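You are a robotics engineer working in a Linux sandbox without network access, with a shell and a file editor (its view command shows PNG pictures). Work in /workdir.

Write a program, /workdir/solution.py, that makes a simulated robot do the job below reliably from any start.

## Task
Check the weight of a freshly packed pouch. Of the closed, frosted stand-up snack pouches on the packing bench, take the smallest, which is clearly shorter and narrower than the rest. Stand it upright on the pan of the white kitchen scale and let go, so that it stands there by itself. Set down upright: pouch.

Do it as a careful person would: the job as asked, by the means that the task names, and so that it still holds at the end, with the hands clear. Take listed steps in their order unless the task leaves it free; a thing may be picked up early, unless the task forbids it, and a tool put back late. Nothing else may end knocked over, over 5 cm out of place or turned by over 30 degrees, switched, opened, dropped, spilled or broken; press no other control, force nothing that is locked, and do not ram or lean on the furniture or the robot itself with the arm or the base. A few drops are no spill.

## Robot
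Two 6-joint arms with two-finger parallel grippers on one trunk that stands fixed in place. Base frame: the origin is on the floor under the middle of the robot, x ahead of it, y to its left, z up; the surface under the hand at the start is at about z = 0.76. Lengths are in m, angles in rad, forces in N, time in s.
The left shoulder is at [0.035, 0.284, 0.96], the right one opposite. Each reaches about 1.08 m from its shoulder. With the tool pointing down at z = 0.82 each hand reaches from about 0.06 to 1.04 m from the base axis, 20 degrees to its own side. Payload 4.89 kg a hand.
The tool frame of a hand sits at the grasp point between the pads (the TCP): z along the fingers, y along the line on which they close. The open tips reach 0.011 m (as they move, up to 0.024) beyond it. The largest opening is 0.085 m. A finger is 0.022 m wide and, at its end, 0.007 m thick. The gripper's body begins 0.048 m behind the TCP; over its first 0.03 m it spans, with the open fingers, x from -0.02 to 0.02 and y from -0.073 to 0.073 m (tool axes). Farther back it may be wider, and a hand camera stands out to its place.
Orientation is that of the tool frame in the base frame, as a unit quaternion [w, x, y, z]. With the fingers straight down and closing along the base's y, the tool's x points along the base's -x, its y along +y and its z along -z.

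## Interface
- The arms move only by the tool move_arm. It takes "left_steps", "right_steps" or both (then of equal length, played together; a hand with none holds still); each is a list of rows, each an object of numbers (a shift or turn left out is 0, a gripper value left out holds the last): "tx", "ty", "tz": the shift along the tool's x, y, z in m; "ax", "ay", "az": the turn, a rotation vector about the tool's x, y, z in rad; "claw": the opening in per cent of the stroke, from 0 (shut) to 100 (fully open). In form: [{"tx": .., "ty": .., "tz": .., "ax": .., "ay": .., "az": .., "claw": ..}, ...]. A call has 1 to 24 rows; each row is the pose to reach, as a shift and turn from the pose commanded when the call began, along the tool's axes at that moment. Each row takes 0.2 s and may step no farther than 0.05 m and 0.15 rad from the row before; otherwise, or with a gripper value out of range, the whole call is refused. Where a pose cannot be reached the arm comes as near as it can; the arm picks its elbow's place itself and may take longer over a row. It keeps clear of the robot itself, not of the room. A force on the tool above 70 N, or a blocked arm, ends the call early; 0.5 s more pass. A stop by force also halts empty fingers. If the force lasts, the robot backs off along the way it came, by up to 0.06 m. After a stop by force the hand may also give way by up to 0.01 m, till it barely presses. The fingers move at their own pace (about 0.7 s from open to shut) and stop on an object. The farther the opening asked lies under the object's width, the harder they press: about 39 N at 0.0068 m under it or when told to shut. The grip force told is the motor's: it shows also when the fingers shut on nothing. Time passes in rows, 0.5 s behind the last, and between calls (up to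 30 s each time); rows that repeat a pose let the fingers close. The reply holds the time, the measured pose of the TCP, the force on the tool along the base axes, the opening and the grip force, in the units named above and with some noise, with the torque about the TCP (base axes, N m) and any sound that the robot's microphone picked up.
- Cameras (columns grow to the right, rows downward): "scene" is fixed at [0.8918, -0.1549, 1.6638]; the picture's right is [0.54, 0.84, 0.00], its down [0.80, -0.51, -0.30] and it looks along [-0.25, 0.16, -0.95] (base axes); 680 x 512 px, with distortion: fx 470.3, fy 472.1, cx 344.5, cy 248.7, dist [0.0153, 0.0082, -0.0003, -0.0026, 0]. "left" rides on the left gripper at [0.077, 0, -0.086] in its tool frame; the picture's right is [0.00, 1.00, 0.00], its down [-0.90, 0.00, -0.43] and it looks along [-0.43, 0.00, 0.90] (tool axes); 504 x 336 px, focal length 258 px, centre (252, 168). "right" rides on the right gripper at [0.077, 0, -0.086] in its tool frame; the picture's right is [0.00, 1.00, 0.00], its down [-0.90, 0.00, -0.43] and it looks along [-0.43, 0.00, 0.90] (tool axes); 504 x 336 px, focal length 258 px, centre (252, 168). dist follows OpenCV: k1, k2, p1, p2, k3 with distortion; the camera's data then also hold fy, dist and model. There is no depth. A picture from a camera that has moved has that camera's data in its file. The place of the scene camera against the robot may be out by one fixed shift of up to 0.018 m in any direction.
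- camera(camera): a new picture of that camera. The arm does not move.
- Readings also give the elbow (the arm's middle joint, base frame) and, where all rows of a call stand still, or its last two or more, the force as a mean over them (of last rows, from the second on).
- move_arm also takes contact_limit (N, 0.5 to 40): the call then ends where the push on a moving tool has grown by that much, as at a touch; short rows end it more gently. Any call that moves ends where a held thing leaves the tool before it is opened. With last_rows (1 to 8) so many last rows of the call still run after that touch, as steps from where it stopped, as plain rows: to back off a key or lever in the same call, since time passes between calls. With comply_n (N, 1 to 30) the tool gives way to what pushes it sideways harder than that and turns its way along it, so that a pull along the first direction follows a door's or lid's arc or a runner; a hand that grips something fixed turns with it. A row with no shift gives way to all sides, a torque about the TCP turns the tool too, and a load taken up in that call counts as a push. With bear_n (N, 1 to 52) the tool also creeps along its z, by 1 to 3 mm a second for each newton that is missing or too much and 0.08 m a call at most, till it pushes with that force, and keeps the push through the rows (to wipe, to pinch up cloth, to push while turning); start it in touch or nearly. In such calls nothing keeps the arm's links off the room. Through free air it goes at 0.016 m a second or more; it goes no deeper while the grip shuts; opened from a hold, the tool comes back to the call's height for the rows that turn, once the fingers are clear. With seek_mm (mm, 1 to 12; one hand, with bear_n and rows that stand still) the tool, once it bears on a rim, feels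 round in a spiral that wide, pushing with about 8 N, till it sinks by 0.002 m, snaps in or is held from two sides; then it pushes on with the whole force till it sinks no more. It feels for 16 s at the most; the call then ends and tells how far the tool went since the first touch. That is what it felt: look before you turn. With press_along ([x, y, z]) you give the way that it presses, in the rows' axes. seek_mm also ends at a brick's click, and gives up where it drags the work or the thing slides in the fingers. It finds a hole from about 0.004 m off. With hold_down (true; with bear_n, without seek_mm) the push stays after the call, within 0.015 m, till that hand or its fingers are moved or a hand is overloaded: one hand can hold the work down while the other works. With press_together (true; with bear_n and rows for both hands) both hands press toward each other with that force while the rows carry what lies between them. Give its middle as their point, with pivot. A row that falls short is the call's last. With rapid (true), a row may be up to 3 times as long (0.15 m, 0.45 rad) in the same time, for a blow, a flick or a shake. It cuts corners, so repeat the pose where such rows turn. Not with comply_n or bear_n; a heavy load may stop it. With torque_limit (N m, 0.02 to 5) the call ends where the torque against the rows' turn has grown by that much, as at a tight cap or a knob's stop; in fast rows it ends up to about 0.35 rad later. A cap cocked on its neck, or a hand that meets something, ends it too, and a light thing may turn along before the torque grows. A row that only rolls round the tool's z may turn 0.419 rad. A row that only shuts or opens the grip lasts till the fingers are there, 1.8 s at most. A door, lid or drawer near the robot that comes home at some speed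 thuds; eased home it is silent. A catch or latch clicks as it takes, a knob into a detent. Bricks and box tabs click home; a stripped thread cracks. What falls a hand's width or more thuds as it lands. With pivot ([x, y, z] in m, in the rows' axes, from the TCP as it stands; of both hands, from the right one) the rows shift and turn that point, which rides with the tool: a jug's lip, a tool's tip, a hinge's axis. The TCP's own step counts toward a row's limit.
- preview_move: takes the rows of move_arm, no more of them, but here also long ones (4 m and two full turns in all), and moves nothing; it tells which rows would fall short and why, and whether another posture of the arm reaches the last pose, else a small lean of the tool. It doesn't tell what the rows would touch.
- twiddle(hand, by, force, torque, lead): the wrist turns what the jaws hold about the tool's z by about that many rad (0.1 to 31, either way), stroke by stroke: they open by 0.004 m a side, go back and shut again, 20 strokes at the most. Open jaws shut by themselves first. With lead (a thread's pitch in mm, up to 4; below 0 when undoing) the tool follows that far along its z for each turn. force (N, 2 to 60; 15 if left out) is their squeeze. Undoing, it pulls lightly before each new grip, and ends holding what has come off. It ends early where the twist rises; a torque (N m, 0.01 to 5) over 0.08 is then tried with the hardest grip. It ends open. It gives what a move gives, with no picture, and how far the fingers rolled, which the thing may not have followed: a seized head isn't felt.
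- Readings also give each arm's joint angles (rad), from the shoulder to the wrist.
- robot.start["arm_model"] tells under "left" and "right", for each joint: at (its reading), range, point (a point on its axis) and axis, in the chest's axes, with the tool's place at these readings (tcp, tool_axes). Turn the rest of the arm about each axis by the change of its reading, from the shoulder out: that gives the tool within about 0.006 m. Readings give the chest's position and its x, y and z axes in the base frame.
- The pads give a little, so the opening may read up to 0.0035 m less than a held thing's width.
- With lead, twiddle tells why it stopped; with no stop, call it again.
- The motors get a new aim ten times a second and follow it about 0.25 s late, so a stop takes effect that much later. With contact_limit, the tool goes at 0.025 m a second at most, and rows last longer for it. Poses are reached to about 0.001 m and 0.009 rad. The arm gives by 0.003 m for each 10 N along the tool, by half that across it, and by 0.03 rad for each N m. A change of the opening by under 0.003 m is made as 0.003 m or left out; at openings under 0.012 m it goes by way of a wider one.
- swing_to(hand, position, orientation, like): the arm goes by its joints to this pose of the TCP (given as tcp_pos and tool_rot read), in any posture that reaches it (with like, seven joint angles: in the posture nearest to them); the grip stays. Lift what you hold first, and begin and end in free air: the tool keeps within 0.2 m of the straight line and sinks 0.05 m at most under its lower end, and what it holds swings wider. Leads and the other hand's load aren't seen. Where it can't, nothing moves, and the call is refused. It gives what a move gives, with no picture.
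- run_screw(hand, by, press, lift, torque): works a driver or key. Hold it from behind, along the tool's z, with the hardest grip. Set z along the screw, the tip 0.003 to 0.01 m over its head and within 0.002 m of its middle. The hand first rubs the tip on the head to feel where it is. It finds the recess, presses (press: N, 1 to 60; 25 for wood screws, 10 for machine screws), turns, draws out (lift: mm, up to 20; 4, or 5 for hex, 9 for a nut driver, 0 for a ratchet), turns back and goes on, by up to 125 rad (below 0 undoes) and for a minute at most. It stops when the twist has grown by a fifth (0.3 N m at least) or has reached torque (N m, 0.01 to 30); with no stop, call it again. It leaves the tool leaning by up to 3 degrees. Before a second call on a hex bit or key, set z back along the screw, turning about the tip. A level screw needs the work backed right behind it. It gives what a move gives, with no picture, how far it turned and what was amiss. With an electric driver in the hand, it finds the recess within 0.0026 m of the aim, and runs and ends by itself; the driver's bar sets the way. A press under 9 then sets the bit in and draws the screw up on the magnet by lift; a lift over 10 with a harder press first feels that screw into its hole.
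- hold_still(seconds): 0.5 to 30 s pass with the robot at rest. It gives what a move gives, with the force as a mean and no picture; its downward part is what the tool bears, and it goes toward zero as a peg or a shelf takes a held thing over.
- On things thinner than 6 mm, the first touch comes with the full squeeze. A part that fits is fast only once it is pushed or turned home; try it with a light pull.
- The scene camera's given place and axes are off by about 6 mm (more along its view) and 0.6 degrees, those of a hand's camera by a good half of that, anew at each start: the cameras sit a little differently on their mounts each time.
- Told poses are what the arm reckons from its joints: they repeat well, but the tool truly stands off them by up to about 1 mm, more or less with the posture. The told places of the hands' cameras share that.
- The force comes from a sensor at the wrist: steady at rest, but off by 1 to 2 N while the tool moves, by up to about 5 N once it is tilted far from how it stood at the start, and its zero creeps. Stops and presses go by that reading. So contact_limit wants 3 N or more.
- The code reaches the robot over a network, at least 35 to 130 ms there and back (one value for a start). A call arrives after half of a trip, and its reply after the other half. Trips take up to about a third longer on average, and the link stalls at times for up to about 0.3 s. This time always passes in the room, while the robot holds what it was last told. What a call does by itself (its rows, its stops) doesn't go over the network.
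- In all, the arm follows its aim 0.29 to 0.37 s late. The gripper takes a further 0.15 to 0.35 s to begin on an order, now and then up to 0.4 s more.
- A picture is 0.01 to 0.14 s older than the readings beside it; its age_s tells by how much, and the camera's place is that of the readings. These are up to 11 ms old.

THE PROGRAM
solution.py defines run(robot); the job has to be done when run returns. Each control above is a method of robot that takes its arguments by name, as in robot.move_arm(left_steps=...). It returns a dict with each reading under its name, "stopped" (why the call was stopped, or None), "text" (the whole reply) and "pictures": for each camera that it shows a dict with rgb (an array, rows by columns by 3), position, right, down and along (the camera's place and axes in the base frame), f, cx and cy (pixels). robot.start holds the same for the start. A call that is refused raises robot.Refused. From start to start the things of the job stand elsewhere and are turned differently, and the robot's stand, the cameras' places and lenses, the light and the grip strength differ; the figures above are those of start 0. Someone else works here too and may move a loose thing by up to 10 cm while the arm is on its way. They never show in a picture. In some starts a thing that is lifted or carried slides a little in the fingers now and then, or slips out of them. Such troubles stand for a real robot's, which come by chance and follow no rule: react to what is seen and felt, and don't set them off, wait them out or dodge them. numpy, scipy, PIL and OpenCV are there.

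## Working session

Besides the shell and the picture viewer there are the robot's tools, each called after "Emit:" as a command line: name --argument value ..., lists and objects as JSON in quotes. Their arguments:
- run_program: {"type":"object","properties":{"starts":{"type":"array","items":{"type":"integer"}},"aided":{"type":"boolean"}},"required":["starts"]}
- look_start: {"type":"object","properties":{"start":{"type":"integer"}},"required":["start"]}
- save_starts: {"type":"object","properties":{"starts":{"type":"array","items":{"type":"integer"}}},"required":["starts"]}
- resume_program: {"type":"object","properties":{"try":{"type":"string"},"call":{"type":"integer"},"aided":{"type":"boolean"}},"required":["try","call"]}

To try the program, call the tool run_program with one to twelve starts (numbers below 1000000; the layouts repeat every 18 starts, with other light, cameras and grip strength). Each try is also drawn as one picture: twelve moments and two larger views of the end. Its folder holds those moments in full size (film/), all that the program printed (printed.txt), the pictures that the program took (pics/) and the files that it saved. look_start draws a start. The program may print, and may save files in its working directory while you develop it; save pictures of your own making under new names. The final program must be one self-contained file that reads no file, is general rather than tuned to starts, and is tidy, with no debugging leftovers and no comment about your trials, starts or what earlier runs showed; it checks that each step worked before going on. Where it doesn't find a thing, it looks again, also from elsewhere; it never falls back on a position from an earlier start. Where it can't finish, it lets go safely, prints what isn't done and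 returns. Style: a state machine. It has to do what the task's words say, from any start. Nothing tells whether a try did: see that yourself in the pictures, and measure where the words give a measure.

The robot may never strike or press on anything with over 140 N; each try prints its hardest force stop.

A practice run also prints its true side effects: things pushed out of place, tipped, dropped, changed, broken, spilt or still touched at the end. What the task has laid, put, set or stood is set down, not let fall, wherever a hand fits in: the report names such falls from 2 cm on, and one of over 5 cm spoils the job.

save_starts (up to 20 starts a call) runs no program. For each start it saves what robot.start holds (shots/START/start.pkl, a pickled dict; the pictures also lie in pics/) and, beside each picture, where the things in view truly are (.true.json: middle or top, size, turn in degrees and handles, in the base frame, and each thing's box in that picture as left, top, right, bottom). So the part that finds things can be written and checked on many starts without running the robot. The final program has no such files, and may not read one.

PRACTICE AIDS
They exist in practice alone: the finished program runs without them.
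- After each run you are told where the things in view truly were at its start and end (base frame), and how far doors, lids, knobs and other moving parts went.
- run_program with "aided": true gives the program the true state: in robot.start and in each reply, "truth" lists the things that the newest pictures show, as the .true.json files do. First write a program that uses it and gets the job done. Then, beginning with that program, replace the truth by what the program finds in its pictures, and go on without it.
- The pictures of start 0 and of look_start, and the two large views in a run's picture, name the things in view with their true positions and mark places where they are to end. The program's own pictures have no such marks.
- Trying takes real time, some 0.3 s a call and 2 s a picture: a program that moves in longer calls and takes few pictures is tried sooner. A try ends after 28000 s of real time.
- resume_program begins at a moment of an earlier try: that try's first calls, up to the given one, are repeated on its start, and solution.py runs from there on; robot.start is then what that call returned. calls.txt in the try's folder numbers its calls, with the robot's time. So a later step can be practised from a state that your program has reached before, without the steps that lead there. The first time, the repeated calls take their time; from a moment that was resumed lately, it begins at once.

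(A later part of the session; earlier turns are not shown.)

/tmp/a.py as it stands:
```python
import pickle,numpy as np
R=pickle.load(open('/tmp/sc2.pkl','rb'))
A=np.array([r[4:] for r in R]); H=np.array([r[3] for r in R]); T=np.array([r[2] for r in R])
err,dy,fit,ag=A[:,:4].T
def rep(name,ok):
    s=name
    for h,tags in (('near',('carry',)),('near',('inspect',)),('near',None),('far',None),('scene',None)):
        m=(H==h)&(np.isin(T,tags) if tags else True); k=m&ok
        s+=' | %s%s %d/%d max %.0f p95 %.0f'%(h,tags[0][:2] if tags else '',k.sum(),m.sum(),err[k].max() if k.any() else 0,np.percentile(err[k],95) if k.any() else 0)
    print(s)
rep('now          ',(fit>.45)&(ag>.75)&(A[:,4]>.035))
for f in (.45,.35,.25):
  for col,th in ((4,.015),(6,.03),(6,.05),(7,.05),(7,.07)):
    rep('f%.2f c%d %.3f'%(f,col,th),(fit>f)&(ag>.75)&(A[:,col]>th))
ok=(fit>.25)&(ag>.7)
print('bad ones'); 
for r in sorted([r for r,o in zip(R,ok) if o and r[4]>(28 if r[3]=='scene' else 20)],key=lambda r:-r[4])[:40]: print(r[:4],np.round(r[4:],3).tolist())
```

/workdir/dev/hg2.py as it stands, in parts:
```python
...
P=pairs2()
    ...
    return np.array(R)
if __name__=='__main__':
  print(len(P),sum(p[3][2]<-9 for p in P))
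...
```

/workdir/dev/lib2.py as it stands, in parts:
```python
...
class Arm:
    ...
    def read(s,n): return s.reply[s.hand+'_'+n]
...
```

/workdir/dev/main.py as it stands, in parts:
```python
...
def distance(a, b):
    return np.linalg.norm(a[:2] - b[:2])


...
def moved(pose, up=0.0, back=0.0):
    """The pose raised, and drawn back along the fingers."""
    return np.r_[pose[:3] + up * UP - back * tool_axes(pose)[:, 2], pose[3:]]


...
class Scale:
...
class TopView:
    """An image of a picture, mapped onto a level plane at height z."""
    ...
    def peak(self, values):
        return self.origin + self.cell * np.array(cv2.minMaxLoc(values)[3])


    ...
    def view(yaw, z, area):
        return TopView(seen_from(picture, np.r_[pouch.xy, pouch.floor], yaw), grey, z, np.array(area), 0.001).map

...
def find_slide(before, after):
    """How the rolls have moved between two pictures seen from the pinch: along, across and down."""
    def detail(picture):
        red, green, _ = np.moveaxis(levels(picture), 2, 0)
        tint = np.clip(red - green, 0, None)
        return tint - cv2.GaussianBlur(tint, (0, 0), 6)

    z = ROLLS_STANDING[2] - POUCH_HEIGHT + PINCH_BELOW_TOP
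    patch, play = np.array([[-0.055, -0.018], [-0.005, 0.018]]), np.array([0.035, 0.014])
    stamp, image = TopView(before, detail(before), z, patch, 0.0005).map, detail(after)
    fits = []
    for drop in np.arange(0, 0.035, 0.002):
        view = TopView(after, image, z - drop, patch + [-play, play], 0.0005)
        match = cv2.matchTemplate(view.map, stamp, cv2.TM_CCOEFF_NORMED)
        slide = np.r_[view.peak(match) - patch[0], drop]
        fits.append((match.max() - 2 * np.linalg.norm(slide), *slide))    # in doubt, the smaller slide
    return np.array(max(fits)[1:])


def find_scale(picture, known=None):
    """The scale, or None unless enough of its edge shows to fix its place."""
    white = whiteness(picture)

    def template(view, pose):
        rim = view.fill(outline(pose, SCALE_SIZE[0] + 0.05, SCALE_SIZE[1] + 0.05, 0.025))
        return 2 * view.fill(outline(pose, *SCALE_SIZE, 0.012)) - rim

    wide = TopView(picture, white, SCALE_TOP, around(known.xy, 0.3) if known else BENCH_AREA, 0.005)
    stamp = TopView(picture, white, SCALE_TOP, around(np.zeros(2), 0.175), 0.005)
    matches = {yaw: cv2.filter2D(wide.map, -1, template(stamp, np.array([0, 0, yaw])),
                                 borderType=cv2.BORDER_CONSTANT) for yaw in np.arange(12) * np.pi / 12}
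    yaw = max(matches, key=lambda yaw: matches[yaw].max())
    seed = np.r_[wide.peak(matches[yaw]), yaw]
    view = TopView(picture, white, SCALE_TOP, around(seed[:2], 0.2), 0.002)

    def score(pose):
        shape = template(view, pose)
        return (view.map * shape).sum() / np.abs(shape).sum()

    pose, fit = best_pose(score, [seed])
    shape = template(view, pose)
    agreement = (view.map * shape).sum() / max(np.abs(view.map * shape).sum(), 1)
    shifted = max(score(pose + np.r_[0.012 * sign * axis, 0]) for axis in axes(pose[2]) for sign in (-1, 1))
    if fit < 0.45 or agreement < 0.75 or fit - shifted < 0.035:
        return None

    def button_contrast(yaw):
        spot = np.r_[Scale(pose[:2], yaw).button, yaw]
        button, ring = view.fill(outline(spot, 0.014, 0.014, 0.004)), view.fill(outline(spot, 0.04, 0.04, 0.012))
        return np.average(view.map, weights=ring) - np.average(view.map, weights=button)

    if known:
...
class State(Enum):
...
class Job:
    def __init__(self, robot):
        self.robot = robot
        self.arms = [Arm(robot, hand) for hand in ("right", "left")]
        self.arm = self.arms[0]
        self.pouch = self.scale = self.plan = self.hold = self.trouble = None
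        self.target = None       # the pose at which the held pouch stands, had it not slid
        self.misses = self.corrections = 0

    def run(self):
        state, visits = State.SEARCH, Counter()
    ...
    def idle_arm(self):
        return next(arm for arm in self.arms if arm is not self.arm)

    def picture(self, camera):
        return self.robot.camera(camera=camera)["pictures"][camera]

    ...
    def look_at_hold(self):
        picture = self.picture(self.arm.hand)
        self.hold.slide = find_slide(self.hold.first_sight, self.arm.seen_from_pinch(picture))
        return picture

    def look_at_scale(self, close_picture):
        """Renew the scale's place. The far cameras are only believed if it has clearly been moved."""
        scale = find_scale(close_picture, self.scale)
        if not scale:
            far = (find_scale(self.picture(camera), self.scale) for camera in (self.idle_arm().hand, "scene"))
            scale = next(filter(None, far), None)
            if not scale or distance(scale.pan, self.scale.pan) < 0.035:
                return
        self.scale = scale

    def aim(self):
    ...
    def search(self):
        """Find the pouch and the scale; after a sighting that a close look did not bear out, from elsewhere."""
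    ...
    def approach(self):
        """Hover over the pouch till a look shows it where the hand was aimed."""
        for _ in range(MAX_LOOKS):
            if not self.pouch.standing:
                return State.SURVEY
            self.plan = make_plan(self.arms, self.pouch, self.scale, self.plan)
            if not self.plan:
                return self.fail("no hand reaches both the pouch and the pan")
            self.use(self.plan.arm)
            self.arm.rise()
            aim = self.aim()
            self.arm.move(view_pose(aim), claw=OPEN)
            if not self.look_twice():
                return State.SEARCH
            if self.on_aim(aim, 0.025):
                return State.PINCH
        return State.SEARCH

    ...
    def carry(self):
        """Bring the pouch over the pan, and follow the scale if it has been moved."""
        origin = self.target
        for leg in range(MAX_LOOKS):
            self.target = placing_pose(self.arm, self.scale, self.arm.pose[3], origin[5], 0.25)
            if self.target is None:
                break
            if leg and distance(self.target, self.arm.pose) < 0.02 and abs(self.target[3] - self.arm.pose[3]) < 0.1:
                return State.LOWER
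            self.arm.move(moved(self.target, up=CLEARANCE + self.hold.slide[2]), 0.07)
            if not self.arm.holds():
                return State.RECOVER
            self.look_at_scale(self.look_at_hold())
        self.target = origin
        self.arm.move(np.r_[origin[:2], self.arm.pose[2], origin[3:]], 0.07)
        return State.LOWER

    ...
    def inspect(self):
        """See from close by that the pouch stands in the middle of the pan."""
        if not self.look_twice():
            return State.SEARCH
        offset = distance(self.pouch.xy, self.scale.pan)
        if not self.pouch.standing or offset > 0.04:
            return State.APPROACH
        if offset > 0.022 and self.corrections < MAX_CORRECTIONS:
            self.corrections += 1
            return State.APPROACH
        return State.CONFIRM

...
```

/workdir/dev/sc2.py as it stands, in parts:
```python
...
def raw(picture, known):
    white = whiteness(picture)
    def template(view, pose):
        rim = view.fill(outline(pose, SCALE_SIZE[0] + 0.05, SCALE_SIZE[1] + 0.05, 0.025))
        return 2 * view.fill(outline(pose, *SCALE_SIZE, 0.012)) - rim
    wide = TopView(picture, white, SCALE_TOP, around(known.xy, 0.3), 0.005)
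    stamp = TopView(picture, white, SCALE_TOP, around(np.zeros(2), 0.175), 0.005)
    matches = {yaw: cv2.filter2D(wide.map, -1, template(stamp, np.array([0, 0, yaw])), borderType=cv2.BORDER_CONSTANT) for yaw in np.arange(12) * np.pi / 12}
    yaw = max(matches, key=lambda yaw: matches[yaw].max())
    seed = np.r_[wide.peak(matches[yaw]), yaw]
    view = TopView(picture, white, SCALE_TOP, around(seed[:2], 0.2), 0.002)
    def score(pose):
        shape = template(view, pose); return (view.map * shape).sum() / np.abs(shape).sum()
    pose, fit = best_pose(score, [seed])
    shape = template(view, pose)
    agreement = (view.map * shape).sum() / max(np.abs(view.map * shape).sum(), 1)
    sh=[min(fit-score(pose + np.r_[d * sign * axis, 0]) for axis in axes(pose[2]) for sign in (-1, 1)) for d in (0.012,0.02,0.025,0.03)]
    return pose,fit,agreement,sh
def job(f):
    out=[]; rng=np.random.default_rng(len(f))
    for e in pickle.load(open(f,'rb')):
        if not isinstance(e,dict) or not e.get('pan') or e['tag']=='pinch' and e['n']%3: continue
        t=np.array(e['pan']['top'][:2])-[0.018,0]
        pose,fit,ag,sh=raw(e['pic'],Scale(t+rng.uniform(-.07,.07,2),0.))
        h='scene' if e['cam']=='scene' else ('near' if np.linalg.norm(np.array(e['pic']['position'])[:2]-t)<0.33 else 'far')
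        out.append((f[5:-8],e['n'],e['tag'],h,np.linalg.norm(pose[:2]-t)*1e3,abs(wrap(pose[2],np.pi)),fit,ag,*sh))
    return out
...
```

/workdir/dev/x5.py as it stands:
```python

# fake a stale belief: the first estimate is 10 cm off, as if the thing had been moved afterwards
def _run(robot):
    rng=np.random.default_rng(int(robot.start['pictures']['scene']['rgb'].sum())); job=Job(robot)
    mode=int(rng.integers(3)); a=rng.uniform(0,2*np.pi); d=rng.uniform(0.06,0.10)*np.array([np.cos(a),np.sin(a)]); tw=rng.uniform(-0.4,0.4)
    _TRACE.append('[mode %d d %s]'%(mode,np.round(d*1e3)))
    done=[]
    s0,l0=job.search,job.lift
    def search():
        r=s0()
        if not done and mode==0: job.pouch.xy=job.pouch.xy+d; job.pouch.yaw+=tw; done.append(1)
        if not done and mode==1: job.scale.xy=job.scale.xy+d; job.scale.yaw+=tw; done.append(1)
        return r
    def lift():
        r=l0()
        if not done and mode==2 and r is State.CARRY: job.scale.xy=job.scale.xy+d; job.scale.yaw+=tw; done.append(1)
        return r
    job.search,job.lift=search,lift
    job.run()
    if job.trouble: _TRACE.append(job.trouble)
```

```bash
cd /workdir && sed -n '/STATE lift/,/STATE inspect/p' runs/024_start130/trace.txt | head -22 | cut -c1-150; python3 - <<'E'
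import re,glob,ast
rows=[]
for f in sorted(glob.glob('runs/02[0-4]*/trace.txt'))+sorted(glob.glob('runs/01[89]*/trace.txt')):
    st=None;cur=[]
    for l in open(f):
        if l.startswith('STATE'):
            if cur: rows.append((f[5:-10],cur))
            cur=[]; st=l.split()[1]
        elif st=='lower' and ' t=' in l:
            m=re.search(r'F (\[.*?\]) pouch (\[.*?\]) .* below (-?\d+)',l)
            if m: cur.append((ast.literal_eval(m[1])[2],ast.literal_eval(m[2])[2],int(m[3])))
for n,c in rows[:70]: print(n[-8:],' '.join('%.1f/%d/%d'%(f-c[0][0],round(z*1e3)%100,b) for f,z,b in c))
E
```

```text
STATE lift
  17 t=21.1 l [ 0.6969 -0.0616  0.9383] op 0.0016 g 24 F [0.1, 0.0, -0.9] pouch [0.705, -0.071, 0.872] rel [12.  0.] below 66 
  slide [-35. -12.  28.] /14,1
STATE lower
  19 t=24.5 l [ 0.7411 -0.1151  0.9284] op 0.0012 g 24 F [0.15, 0.09, -0.67] pouch [0.752, -0.128, 0.866] rel [17.  0.] below 62 
  20 t=26.2 l [ 0.7412 -0.1157  0.9241] op 0.0012 g 24 F [0.05, 0.1, -0.23] pouch [0.754, -0.128, 0.861] rel [18.  2.] below 63 
  21 t=27.8 l [ 0.7414 -0.1153  0.9211] op 0.0016 g 24 F [-0.02, 0.12, -0.47] pouch [0.757, -0.134, 0.86] rel [24.  0.] below 61 
  22 t=29.4 l [ 0.7413 -0.1156  0.9183] op 0.0016 g 25 F [0.18, 0.06, -0.45] pouch [0.757, -0.13, 0.852] rel [21.  3.] below 66 
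STATE release
  23 t=31.6 l [ 0.7412 -0.1156  0.9184] op 0.0140 g 0 F [0.19, 0.09, -0.05] pouch [0.746, -0.128, 0.827] rel [13. -4.] below 91 
  24 t=33.8 l [ 0.7412 -0.1156  0.9184] op 0.0600 g 0 F [0.21, 0.06, 0.18] pouch [0.746, -0.128, 0.827] rel [13. -4.] below 91 
  25 t=35.1 l [ 0.7412 -0.1154  0.9584] op 0.0600 g 0 F [-0.2, 0.2, 0.0] pouch [0.746, -0.128, 0.827] rel [13. -4.] below 131 
  26 t=36.9 l [ 0.6889 -0.0518  1.0098] op 0.0849 g 0 F [0.0, -0.1, 0.4] pouch [0.746, -0.128, 0.827] rel [95. -5.] below 183 
STATE inspect
STATE lift
  36 t=48.0 l [ 0.7482 -0.126   0.9388] op 0.0012 g 24 F [0.3, -0.3, -1.1] pouch [0.752, -0.129, 0.874] rel [5. 1.] below 65 
  slide [ 1. -0.  0.] /2,-1
STATE carry
  38 t=52.6 l [0.7194 0.1135 0.9381] op 0.0012 g 24 F [0.6, 0.0, -0.7] pouch [0.724, 0.111, 0.874] rel [5. 1.] below 64 
  slide [3. 0. 2.] /5,-1
  scale: [0.702 0.122] yaw -1 left err [4. 0.]
STATE lower
start104 0.0/35/75 -0.0/31/75 0.2/29/73 0.3/28/72 0.6/28/69 0.8/26/68
start107 0.0/50/77 0.5/47/76 0.6/45/75 1.0/44/73
start107 0.0/45/82
start107 0.0/51/69 -0.3/48/68 0.7/46/66 0.3/45/65
start108 0.0/34/80 0.1/28/83 0.7/27/81 0.5/25/80
start108 0.0/24/87
start108 0.0/32/78 -0.0/31/75 0.4/25/78 0.6/27/73
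start108 0.0/49/79 0.3/46/78 0.7/43/78 1.0/43/75
start108 0.0/45/80 0.5/43/78 0.6/42/76 0.5/41/74
start109 0.0/64/66 0.2/53/74 0.9/44/80
start109 0.0/55/72 0.2/51/72 -0.1/49/71 0.8/46/71
start110 0.0/59/72 0.3/55/72 0.8/52/72
start110 0.0/56/72 0.6/53/71 0.4/52/69 0.2/49/69
start110 0.0/45/73 0.1/44/70 -0.0/43/68 0.4/42/66
start110 0.0/62/64 0.0/59/64 0.0/55/65 -0.3/51/66 0.0/47/66 0.8/45/66
start110 0.0/47/82 0.1/45/81 1.1/44/79
start111 0.0/45/84 -0.1/45/80 0.5/44/78 0.0/44/75 0.1/44/72 0.5/44/69 1.0/43/67
start111 0.0/47/87 0.9/45/85
start104 0.0/53/76 0.3/48/77 0.5/46/77 0.8/45/75
start112 0.0/53/73 0.0/50/72 0.2/45/74 1.3/45/71
start113 0.0/58/60 -0.5/54/60 -0.5/52/59 -0.7/49/59
start114 0.0/56/64 0.1/50/66 0.2/48/65 0.6/46/65
start115 0.0/50/72 0.3/47/71 0.7/45/70 1.2/44/68
start116 0.0/55/63 0.2/51/63 0.0/49/62 0.2/46/62
start117 0.0/57/64 0.2/54/63 -0.0/52/61 0.2/49/61
start118 0.0/56/62 -0.1/50/64 -0.5/48/63 -0.5/46/62
start118 0.0/53/65 0.0/45/68 0.9/44/67
start119 0.0/54/64 0.2/50/64 0.5/49/62 0.5/47/61
start120 0.0/56/62 -0.1/53/61 0.1/50/61 0.4/47/61
start121 0.0/57/61 0.2/53/62 0.1/50/61 0.0/47/62
start121 0.0/57/69 0.4/53/69 0.5/49/70 0.5/47/69
start121 0.0/55/65 0.3/52/64 0.4/48/65 0.4/46/64
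start122 0.0/53/71 0.0/52/68 -0.0/50/67 0.2/47/67
start123 0.0/52/74 -0.1/49/73 0.1/47/72 0.3/46/70
start124 0.0/54/64 -0.1/51/63 0.2/48/63 0.4/47/62
start125 0.0/56/62 0.0/52/62 -0.3/49/62 0.3/47/61
start126 0.0/56/62 0.2/52/62 0.4/49/62 0.3/48/60
start127 0.0/56/62 0.1/52/62 0.1/49/62 0.3/46/62
start128 0.0/54/64 -0.6/50/64 -0.4/49/62 -0.2/46/62
start129 0.0/62/60 0.3/59/58 0.4/56/59 0.4/53/59
start130 0.0/66/62 0.4/61/63 0.2/60/61 0.2/52/66
start130 0.0/56/64 0.2/52/64 0.3/50/63 0.3/48/62
start131 0.0/45/81 0.0/43/79 0.3/42/77 0.4/42/74
start132 0.0/57/62 0.5/53/63 1.1/50/63
start133 0.0/56/62 0.3/52/62 0.6/50/61 0.8/47/61
start134 0.0/54/70 0.3/48/72 0.3/46/71 0.9/45/69
start135 0.0/59/58 -0.3/55/57 0.2/52/57 -0.3/50/56
start100 0.0/53/70 0.3/53/67 -0.1/50/67 0.2/48/66 0.3/47/64
start101 0.0/55/68 0.3/51/69 0.8/49/68 0.6/48/66 1.2/46/65
start101 0.0/56/73 0.3/53/73 0.2/51/72 0.2/48/72 0.7/47/70
start101 0.0/54/69 0.1/48/72 0.4/46/70 0.5/45/69 0.6/44/67
start102 0.0/56/73 0.2/53/73 -0.2/50/73 -0.1/48/72 0.0/46/71
_start11 0.0/58/61 -0.2/55/61 -0.2/51/62 -0.3/47/63 0.5/42/65
_start17 0.0/55/74 0.3/52/74 0.6/50/74 0.4/47/73 1.1/45/72
8_start2 0.0/50/69 -0.2/47/69 -0.2/46/67 0.3/45/65 0.7/44/63
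8_start3 0.0/54/66 0.3/52/65 1.0/50/63
8_start3 0.0/54/65 0.1/51/65 0.0/50/64 0.5/48/62 0.8/46/62
8_start5 0.0/54/67 0.7/51/66 1.0/49/66
8_start5 0.0/50/69 0.1/48/68 -0.0/46/67 -0.3/46/64 -0.2/45/62
8_start5 0.0/54/65 -0.1/51/65 -0.1/48/66 0.2/46/64 1.1/44/63
start103 0.0/60/83 0.2/50/89 0.3/47/89 0.4/45/88 0.4/45/85 0.7/45/82 0.5/35/89 0.8/33/88 0.9/31/87
start103 0.0/56/62 -0.0/53/62 0.0/51/60 0.2/48/60
start103 0.0/47/90 0.8/45/88
start104 0.0/33/84 0.3/30/83 0.3/28/82 0.5/28/79 0.7/27/77 0.7/27/74 1.0/26/72
start104 0.0/36/90 0.1/33/89 0.0/31/88 0.2/29/87
start104 0.0/36/82 -0.3/31/82 -0.1/29/82 0.4/28/80
start104 0.0/51/68 0.3/48/66 0.5/46/66 1.1/45/63
start104 0.0/46/85 0.6/45/82 0.9/44/80
start105 0.0/69/90 1.1/66/89
start105 0.0/46/83 0.9/45/80
```

```bash
cd /workdir && cat > dev/hg3.py <<'E'
import sys; sys.path.insert(0,'dev')
from hg2 import *
def vol(a):
    i,patch,s=a; p=P[i]; patch=np.array(patch); z=-0.038
    stamp=M.TopView(p[1],detail(p[1],s),z,patch,0.0005).map; im=detail(p[2],s); play=np.array([0.035,0.014]); R=[]
    for d in np.arange(0,0.035,0.002):
        v=M.TopView(p[2],im,z-d,patch+[-play,play],0.0005); R.append(cv2.matchTemplate(v.map,stamp,cv2.TM_CCOEFF_NORMED))
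    return np.array(R)
if __name__=='__main__':
  print(len(P))
  T=np.array([p[3] for p in P]); print('true along',np.percentile(T[:,0],[0,2,10,50,90,98,100]).round(),'across',np.percentile(T[:,1],[0,2,10,50,90,98,100]).round(),'down',np.percentile(-T[:,2],[0,2,10,50,90,98,100]).round())
  with Pool(2) as pool:
    for patch in ([[-0.055,-0.018],[-0.005,0.018]],[[-0.055,-0.018],[-0.015,0.018]]):
      V=pool.map(vol,[(i,patch,6) for i in range(len(P))])
      D,Y,X=np.meshgrid(np.arange(0,0.035,0.002),np.arange(V[0].shape[1])*.0005-.014,np.arange(V[0].shape[2])*.0005-.035,indexing='ij')
      for px,py,pz in ((2,2,2),(4,4,4),(3,10,3),(5,15,3),(5,15,5),(8,20,5)):
        pen=np.sqrt((px*X)**2+(py*Y)**2+(pz*D)**2); R=[]
        for v in V:
            k=np.argmax(v-pen); R.append((v.flat[k],X.flat[k],Y.flat[k],D.flat[k]))
        R=np.array(R); ez=R[:,3]*1e3+T[:,2]; ex=R[:,1]*1e3-T[:,0]
        print(patch[1][0],(px,py,pz),'z',np.percentile(abs(ez),[50,90,98]).round(1),'x',np.percentile(abs(ex),[50,90,98]).round(1),'score',np.percentile(R[:,0],[0,2,10,50]).round(2),'bad',[(p[0].replace('start',''),p[3].round().astype(int).tolist(),(r[1:]*1e3).round().astype(int).tolist(),round(float(r[0]),2)) for p,r,e,f in zip(P,R,ez,ex) if abs(e)>8 or abs(f)>13][:6])
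E
time python3 dev/hg3.py
```

```text
223
true along [-25. -14.  -8.  -1.   5.   9.  13.] across [-11.  -5.  -2.  -0.   3.   8.  18.] down [-4. -3. -2.  1.  7. 18. 28.]
-0.005 (2, 2, 2) z [1.2 3.4 6.6] x [1.3 4.4 9.7] score [0.23 0.37 0.63 0.86] bad [('019_105:22 st', [-10, 17, -7], [5, 2, 10], 0.26), ('019_105:24 st', [-25, 18, 1], [18, 8, 2], 0.23), ('020_110:89 pi', [-24, -1, -4], [-10, -1, 2], 0.44), ('023_121:28 pi', [2, -4, -2], [5, -1, 12], 0.53), ('024_130:18 pi', [13, 2, -2], [-35, -12, 28], 1.0)]
-0.005 (4, 4, 4) z [1.2 3.3 5.8] x [1.4 4.4 9.5] score [0.2  0.37 0.63 0.86] bad [('019_105:22 st', [-10, 17, -7], [3, 2, 6], 0.24), ('019_105:24 st', [-25, 18, 1], [4, 8, 2], 0.2), ('020_110:89 pi', [-24, -1, -4], [-10, -1, 2], 0.44), ('024_130:18 pi', [13, 2, -2], [-35, -12, 28], 1.0)]
-0.005 (3, 10, 3) z [1.2 3.5 6. ] x [1.3 4.4 9.7] score [0.19 0.37 0.63 0.86] bad [('019_105:22 st', [-10, 17, -7], [5, 2, 10], 0.26), ('019_105:24 st', [-25, 18, 1], [-7, 3, 4], 0.19), ('020_110:89 pi', [-24, -1, -4], [-10, -1, 2], 0.44), ('023_121:28 pi', [2, -4, -2], [5, -1, 12], 0.53), ('024_130:18 pi', [13, 2, -2], [-35, -12, 28], 1.0)]
-0.005 (5, 15, 3) z [1.2 3.3 6.6] x [ 1.4  4.9 10.5] score [0.19 0.35 0.63 0.86] bad [('012_2:108 shut l0 t0', [1, -5, -3], [-9, 0, 26], 0.49), ('019_105:22 st', [-10, 17, -7], [5, 2, 10], 0.26), ('019_105:24 st', [-25, 18, 1], [-7, 3, 6], 0.19), ('020_110:89 pi', [-24, -1, -4], [-10, -1, 2], 0.44), ('023_121:28 pi', [2, -4, -2], [4, -1, 10], 0.53), ('024_130:18 pi', [13, 2, -2], [-35, -12, 28], 1.0)]
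-0.005 (5, 15, 5) z [1.2 3.3 5.8] x [ 1.3  4.5 10. ] score [0.19 0.35 0.63 0.86] bad [('019_105:22 st', [-10, 17, -7], [3, 2, 6], 0.24), ('019_105:24 st', [-25, 18, 1], [-7, 3, 4], 0.19), ('020_110:89 pi', [-24, -1, -4], [-10, -1, 2], 0.44), ('024_130:18 pi', [13, 2, -2], [-35, -12, 28], 1.0)]
-0.005 (8, 20, 5) z [1.2 3.3 6. ] x [1.5 4.8 9.2] score [0.15 0.35 0.63 0.86] bad [('012_2:108 shut l0 t0', [1, -5, -3], [-10, 0, 24], 0.48), ('019_105:22 st', [-10, 17, -7], [3, 2, 6], 0.24), ('019_105:24 st', [-25, 18, 1], [1, 1, 0], 0.15), ('020_110:89 pi', [-24, -1, -4], [-10, -1, 2], 0.44)]
-0.015 (2, 2, 2) z [1.4 4.2 8.5] x [ 1.4  4.5 12.3] score [0.26 0.39 0.62 0.86] bad [('012_11:13 shut l-0 t0', [4, -1, -6], [-35, -11, 32], 1.0), ('012_11:86 shut l-0 t0', [6, -1, 3], [-34, -12, 34], 1.0), ('019_105:24 st', [-25, 18, 1], [20, 8, 6], 0.28), ('020_108:33 pi', [5, 1, -7], [3, -1, 16], 0.63), ('020_110:89 pi', [-24, -1, -4], [-10, -1, 0], 0.47), ('023_121:28 pi', [2, -4, -2], [5, -1, 12], 0.58)]
-0.015 (4, 4, 4) z [1.3 4.1 6.7] x [ 1.4  4.5 11.2] score [0.23 0.39 0.62 0.86] bad [('012_11:86 shut l-0 t0', [6, -1, 3], [-34, -12, 34], 1.0), ('019_105:24 st', [-25, 18, 1], [-8, 4, 2], 0.25), ('020_110:89 pi', [-24, -1, -4], [-10, -1, 0], 0.47), ('024_130:18 pi', [13, 2, -2], [-31, -10, 2], 1.0)]
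-0.015 (3, 10, 3) z [1.3 4.2 8.7] x [ 1.4  4.6 12.3] score [0.24 0.37 0.62 0.86] bad [('012_11:86 shut l-0 t0', [6, -1, 3], [-34, -12, 34], 1.0), ('012_2:108 shut l0 t0', [1, -5, -3], [-10, 1, 20], 0.49), ('019_105:22 st', [-10, 17, -7], [3, 2, 6], 0.24), ('019_105:24 st', [-25, 18, 1], [-8, 4, 2], 0.25), ('020_108:33 pi', [5, 1, -7], [3, -1, 16], 0.63), ('020_110:89 pi', [-24, -1, -4], [-10, -1, 0], 0.47)]
-0.015 (5, 15, 3) z [1.4 4.2 7.8] x [ 1.4  4.7 10. ] score [0.2  0.36 0.62 0.86] bad [('012_2:108 shut l0 t0', [1, -5, -3], [-9, 0, 24], 0.5), ('019_105:22 st', [-10, 17, -7], [3, 2, 6], 0.24), ('019_105:24 st', [-25, 18, 1], [-7, 4, 4], 0.25), ('020_108:33 pi', [5, 1, -7], [3, -1, 16], 0.63), ('020_110:89 pi', [-24, -1, -4], [-10, -1, 0], 0.47), ('023_121:28 pi', [2, -4, -2], [4, -1, 10], 0.57)]
-0.015 (5, 15, 5) z [1.4 4.1 7. ] x [ 1.4  4.7 10.7] score [0.2  0.36 0.62 0.86] bad [('012_2:108 shut l0 t0', [1, -5, -3], [-10, 1, 16], 0.48), ('019_105:22 st', [-10, 17, -7], [3, 2, 4], 0.24), ('019_105:24 st', [-25, 18, 1], [-8, 4, 2], 0.25), ('020_110:89 pi', [-24, -1, -4], [-10, -1, 0], 0.47), ('024_130:18 pi', [13, 2, -2], [-28, -3, 20], 1.0)]
-0.015 (8, 20, 5) z [1.3 4.1 6.6] x [ 1.4  4.8 10.4] score [0.2  0.36 0.62 0.86] bad [('012_2:108 shut l0 t0', [1, -5, -3], [-10, 1, 18], 0.49), ('019_105:22 st', [-10, 17, -7], [3, 2, 4], 0.24), ('019_105:24 st', [-25, 18, 1], [-7, 4, 4], 0.25), ('020_110:89 pi', [-24, -1, -4], [-10, -1, 0], 0.47), ('024_130:18 pi', [13, 2, -2], [-28, -3, 20], 1.0)]
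real	0m10.102s
user	0m17.882s
sys	0m0.960s
```

```bash
cd /workdir && python3 - <<'E'
s=open('dev/hg3.py').read()
s=s.replace("R.append(cv2.matchTemplate(v.map,stamp,cv2.TM_CCOEFF_NORMED))","en=cv2.matchTemplate(v.map**2,np.ones_like(stamp),cv2.TM_CCORR); R.append(2*cv2.matchTemplate(v.map,stamp,cv2.TM_CCOEFF)/(en+(stamp**2).sum()))")
s=s.replace("for patch in ([[-0.055,-0.018],[-0.005,0.018]],[[-0.055,-0.018],[-0.015,0.018]]):","for patch in ([[-0.055,-0.018],[-0.005,0.018]],):").replace("((2,2,2),(4,4,4),(3,10,3),(5,15,3),(5,15,5),(8,20,5))","((0,0,0),(2,2,2),(3,3,3),(4,4,4),(6,6,6))")
open('dev/hg4.py','w').write(s)
E
python3 dev/hg4.py
python3 - <<'E'
s=open('/workdir/dev/sc2.py').read()
s=s.replace("for yaw in np.arange(12) * np.pi / 12}","for yaw in known.yaw + np.arange(-3,4) * np.pi / 12}").replace("Scale(t+rng.uniform(-.07,.07,2),0.)","Scale(t+rng.uniform(-.07,.07,2),rng.uniform(-.4,.4))")
open('/workdir/dev/sc3.py','w').write(s)
E
python3 dev/sc3.py; python3 /tmp/a.py | head -26
```

```text
223
true along [-25. -14.  -8.  -1.   5.   9.  13.] across [-11.  -5.  -2.  -0.   3.   8.  18.] down [-4. -3. -2.  1.  7. 18. 28.]
-0.005 (0, 0, 0) z [1.3 3.6 7.5] x [1.3 4.6 8.5] score [0.21 0.37 0.63 0.86] bad [('019_105:24 st', [-25, 18, 1], [-10, 12, 30], 0.21), ('019_107:22 st', [-2, -11, -4], [6, -14, 30], 0.4), ('020_110:89 pi', [-24, -1, -4], [-10, -1, 2], 0.44), ('023_121:28 pi', [2, -4, -2], [13, -1, 34], 0.52), ('024_129:16 pi', [13, -1, 4], [11, 0, 6], 0.69)]
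-0.005 (2, 2, 2) z [1.2 3.4 6.4] x [1.3 4.2 7.5] score [0.21 0.37 0.63 0.86] bad [('019_105:24 st', [-25, 18, 1], [18, 8, 2], 0.21), ('020_110:89 pi', [-24, -1, -4], [-10, -1, 2], 0.44), ('023_121:28 pi', [2, -4, -2], [5, -1, 12], 0.51)]
-0.005 (3, 3, 3) z [1.2 3.1 6. ] x [1.3 4.3 7.5] score [0.21 0.37 0.62 0.86] bad [('019_105:22 st', [-10, 17, -7], [3, 2, 6], 0.22), ('019_105:24 st', [-25, 18, 1], [17, 8, 0], 0.21), ('020_110:89 pi', [-24, -1, -4], [-10, -1, 2], 0.44), ('023_121:28 pi', [2, -4, -2], [4, -1, 10], 0.5)]
-0.005 (4, 4, 4) z [1.2 3.1 5.5] x [1.4 4.3 7.2] score [0.21 0.37 0.62 0.86] bad [('019_105:24 st', [-25, 18, 1], [17, 8, 0], 0.21), ('020_110:89 pi', [-24, -1, -4], [-10, -1, 2], 0.44)]
-0.005 (6, 6, 6) z [1.2 3.4 5.7] x [1.4 4.4 7.2] score [0.13 0.37 0.62 0.86] bad [('019_105:24 st', [-25, 18, 1], [1, 2, 0], 0.13), ('020_110:89 pi', [-24, -1, -4], [-10, -1, 2], 0.44)]
73 1045
now           | nearca 88/95 max 8 p95 7 | nearin 70/75 max 8 p95 7 | near 254/722 max 9 p95 7 | far 19/139 max 29 p95 29 | scene 183/184 max 33 p95 23
f0.45 c4 0.015 | nearca 93/95 max 8 p95 7 | nearin 72/75 max 8 p95 7 | near 304/722 max 12 p95 7 | far 33/139 max 29 p95 29 | scene 183/184 max 33 p95 23
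f0.45 c6 0.030 | nearca 93/95 max 8 p95 7 | nearin 72/75 max 8 p95 7 | near 305/722 max 12 p95 7 | far 36/139 max 29 p95 29 | scene 183/184 max 33 p95 23
f0.45 c6 0.050 | nearca 93/95 max 8 p95 7 | nearin 72/75 max 8 p95 7 | near 303/722 max 12 p95 7 | far 28/139 max 29 p95 29 | scene 183/184 max 33 p95 23
f0.45 c7 0.050 | nearca 93/95 max 8 p95 7 | nearin 72/75 max 8 p95 7 | near 304/722 max 12 p95 7 | far 35/139 max 29 p95 29 | scene 183/184 max 33 p95 23
f0.45 c7 0.070 | nearca 93/95 max 8 p95 7 | nearin 72/75 max 8 p95 7 | near 278/722 max 10 p95 7 | far 28/139 max 29 p95 29 | scene 183/184 max 33 p95 23
f0.35 c4 0.015 | nearca 94/95 max 8 p95 7 | nearin 73/75 max 14 p95 7 | near 354/722 max 15 p95 8 | far 34/139 max 29 p95 29 | scene 183/184 max 33 p95 23
f0.35 c6 0.030 | nearca 94/95 max 8 p95 7 | nearin 73/75 max 14 p95 7 | near 362/722 max 15 p95 8 | far 38/139 max 29 p95 29 | scene 183/184 max 33 p95 23
f0.35 c6 0.050 | nearca 94/95 max 8 p95 7 | nearin 73/75 max 14 p95 7 | near 346/722 max 15 p95 8 | far 28/139 max 29 p95 29 | scene 183/184 max 33 p95 23
f0.35 c7 0.050 | nearca 94/95 max 8 p95 7 | nearin 73/75 max 14 p95 7 | near 353/722 max 15 p95 8 | far 37/139 max 29 p95 29 | scene 183/184 max 33 p95 23
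f0.35 c7 0.070 | nearca 93/95 max 8 p95 7 | nearin 72/75 max 8 p95 7 | near 280/722 max 10 p95 7 | far 28/139 max 29 p95 29 | scene 183/184 max 33 p95 23
f0.25 c4 0.015 | nearca 95/95 max 8 p95 7 | nearin 73/75 max 14 p95 7 | near 415/722 max 17 p95 8 | far 36/139 max 29 p95 29 | scene 183/184 max 33 p95 23
f0.25 c6 0.030 | nearca 95/95 max 8 p95 7 | nearin 73/75 max 14 p95 7 | near 430/722 max 17 p95 8 | far 43/139 max 29 p95 28 | scene 183/184 max 33 p95 23
f0.25 c6 0.050 | nearca 95/95 max 8 p95 7 | nearin 73/75 max 14 p95 7 | near 356/722 max 17 p95 8 | far 29/139 max 29 p95 29 | scene 183/184 max 33 p95 23
f0.25 c7 0.050 | nearca 95/95 max 8 p95 7 | nearin 73/75 max 14 p95 7 | near 391/722 max 17 p95 8 | far 42/139 max 29 p95 29 | scene 183/184 max 33 p95 23
f0.25 c7 0.070 | nearca 93/95 max 8 p95 7 | nearin 72/75 max 8 p95 7 | near 281/722 max 10 p95 7 | far 29/139 max 29 p95 29 | scene 183/184 max 33 p95 23
bad ones
('016_start4', 114, 'approach', 'near') [389.153, 0.211, 0.3, 0.718, 0.01, 0.023, 0.038, 0.053]
('013_start3', 7, '?', 'near') [93.201, 0.099, 0.265, 0.719, 0.009, 0.024, 0.033, 0.036]
('020_start108', 99, 'pinch', 'far') [60.418, 0.005, 0.281, 0.93, 0.004, 0.007, 0.008, 0.01]
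('019_start104', 48, 'survey', 'far') [41.066, 0.019, 0.32, 0.985, 0.0, 0.0, 0.0, -0.0]
('010_start7', 1, 'search', 'scene') [32.645, 0.0, 0.927, 0.958, 0.122, 0.192, 0.225, 0.236]
('010_start3', 1, 'search', 'scene') [32.152, 0.009, 0.95, 0.993, 0.119, 0.196, 0.239, 0.261]
('012_start3', 1, 'search', 'scene') [32.152, 0.009, 0.95, 0.993, 0.119, 0.196, 0.239, 0.261]
('018_start3', 1, 'search', 'scene') [32.152, 0.009, 0.95, 0.993, 0.119, 0.196, 0.239, 0.261]
('010_start7', 26, 'confirm', 'scene') [32.14, 0.005, 0.865, 0.947, 0.122, 0.193, 0.228, 0.241]
```

```bash
cd /workdir && cp dev/main.py dev/main_v2.py && python3 - <<'E'
s=open('dev/main.py').read()
def rep(a,b):
    global s
    assert s.count(a)==1,a
    s=s.replace(a,b)
rep("""        match = cv2.matchTemplate(view.map, stamp, cv2.TM_CCOEFF_NORMED)
        slide = np.r_[view.peak(match) - patch[0], drop]
        fits.append((match.max() - 2 * np.linalg.norm(slide), *slide))    # in doubt, the smaller slide
""","""        energy = cv2.matchTemplate(view.map ** 2, np.ones_like(stamp), cv2.TM_CCORR) + (stamp ** 2).sum()
        match = 2 * cv2.matchTemplate(view.map, stamp, cv2.TM_CCOEFF) / (energy + 1e-3)
        slide = np.r_[view.peak(match) - patch[0], drop]
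        fits.append((match.max() - 4 * np.linalg.norm(slide), *slide))    # in doubt, the smaller slide
""")
rep("""    matches = {yaw: cv2.filter2D(wide.map, -1, template(stamp, np.array([0, 0, yaw])),
                                 borderType=cv2.BORDER_CONSTANT) for yaw in np.arange(12) * np.pi / 12}
""","""    yaws = known.yaw + np.arange(-3, 4) * np.pi / 12 if known else np.arange(12) * np.pi / 12
    matches = {yaw: cv2.filter2D(wide.map, -1, template(stamp, np.array([0, 0, yaw])),
                                 borderType=cv2.BORDER_CONSTANT) for yaw in yaws}
""")
rep("np.r_[0.012 * sign * axis, 0]","np.r_[0.025 * sign * axis, 0]")
rep("if fit < 0.45 or agreement < 0.75 or fit - shifted < 0.035:","if fit < (0.35 if known else 0.45) or agreement < 0.75 or fit - shifted < 0.03:")
rep("""        \"\"\"Renew the scale's place. The far cameras are only believed if it has clearly been moved.\"\"\"
        scale = find_scale(close_picture, self.scale)
        if not scale:
            far = (find_scale(self.picture(camera), self.scale) for camera in (self.idle_arm().hand, "scene"))
            scale = next(filter(None, far), None)
            if not scale or distance(scale.pan, self.scale.pan) < 0.035:
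                return
        self.scale = scale
""","""        \"\"\"Tell whether the scale shows, and renew its place: by a far camera only if it has clearly been moved.\"\"\"
        close = find_scale(close_picture, self.scale)
        far = (find_scale(self.picture(camera), self.scale) for camera in (self.idle_arm().hand, "scene"))
        scale = close or next(filter(None, far), None)
        if close or (scale and distance(scale.pan, self.scale.pan) > 0.035):
            self.scale = scale
        return bool(scale)
""")
rep("""        \"\"\"Bring the pouch over the pan, and follow the scale if it has been moved.\"\"\"""",
    """        \"\"\"Bring the pouch over the pan, following a moved scale; if that fails, take it back.\"\"\"""")
rep("""            self.look_at_scale(self.look_at_hold())
""","""            if not self.look_at_scale(self.look_at_hold()) and not self.scale_missed:
                self.scale_missed = True
                break
""")
rep("""        self.misses = self.corrections = 0
""","""        self.misses = self.corrections = 0
        self.scale_missed = False
""")
rep("""        if not self.pouch.standing or offset > 0.04:
            return State.APPROACH
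""","""        if not self.pouch.standing:
            return State.SURVEY
        if offset > 0.04:
            return State.SEARCH
""")
open('dev/main.py','w').write(s)
s=open('dev/x5.py').read()
s=s.replace("mode=int(rng.integers(3))","mode=2").replace("rng.uniform(0.06,0.10)","rng.uniform(0.075,0.11)")
open('dev/x6.py','w').write(s)
E
awk 'length>120' dev/main.py; cat dev/main.py dev/harness.py dev/x6.py > solution.py
```

```text
(no output)
```

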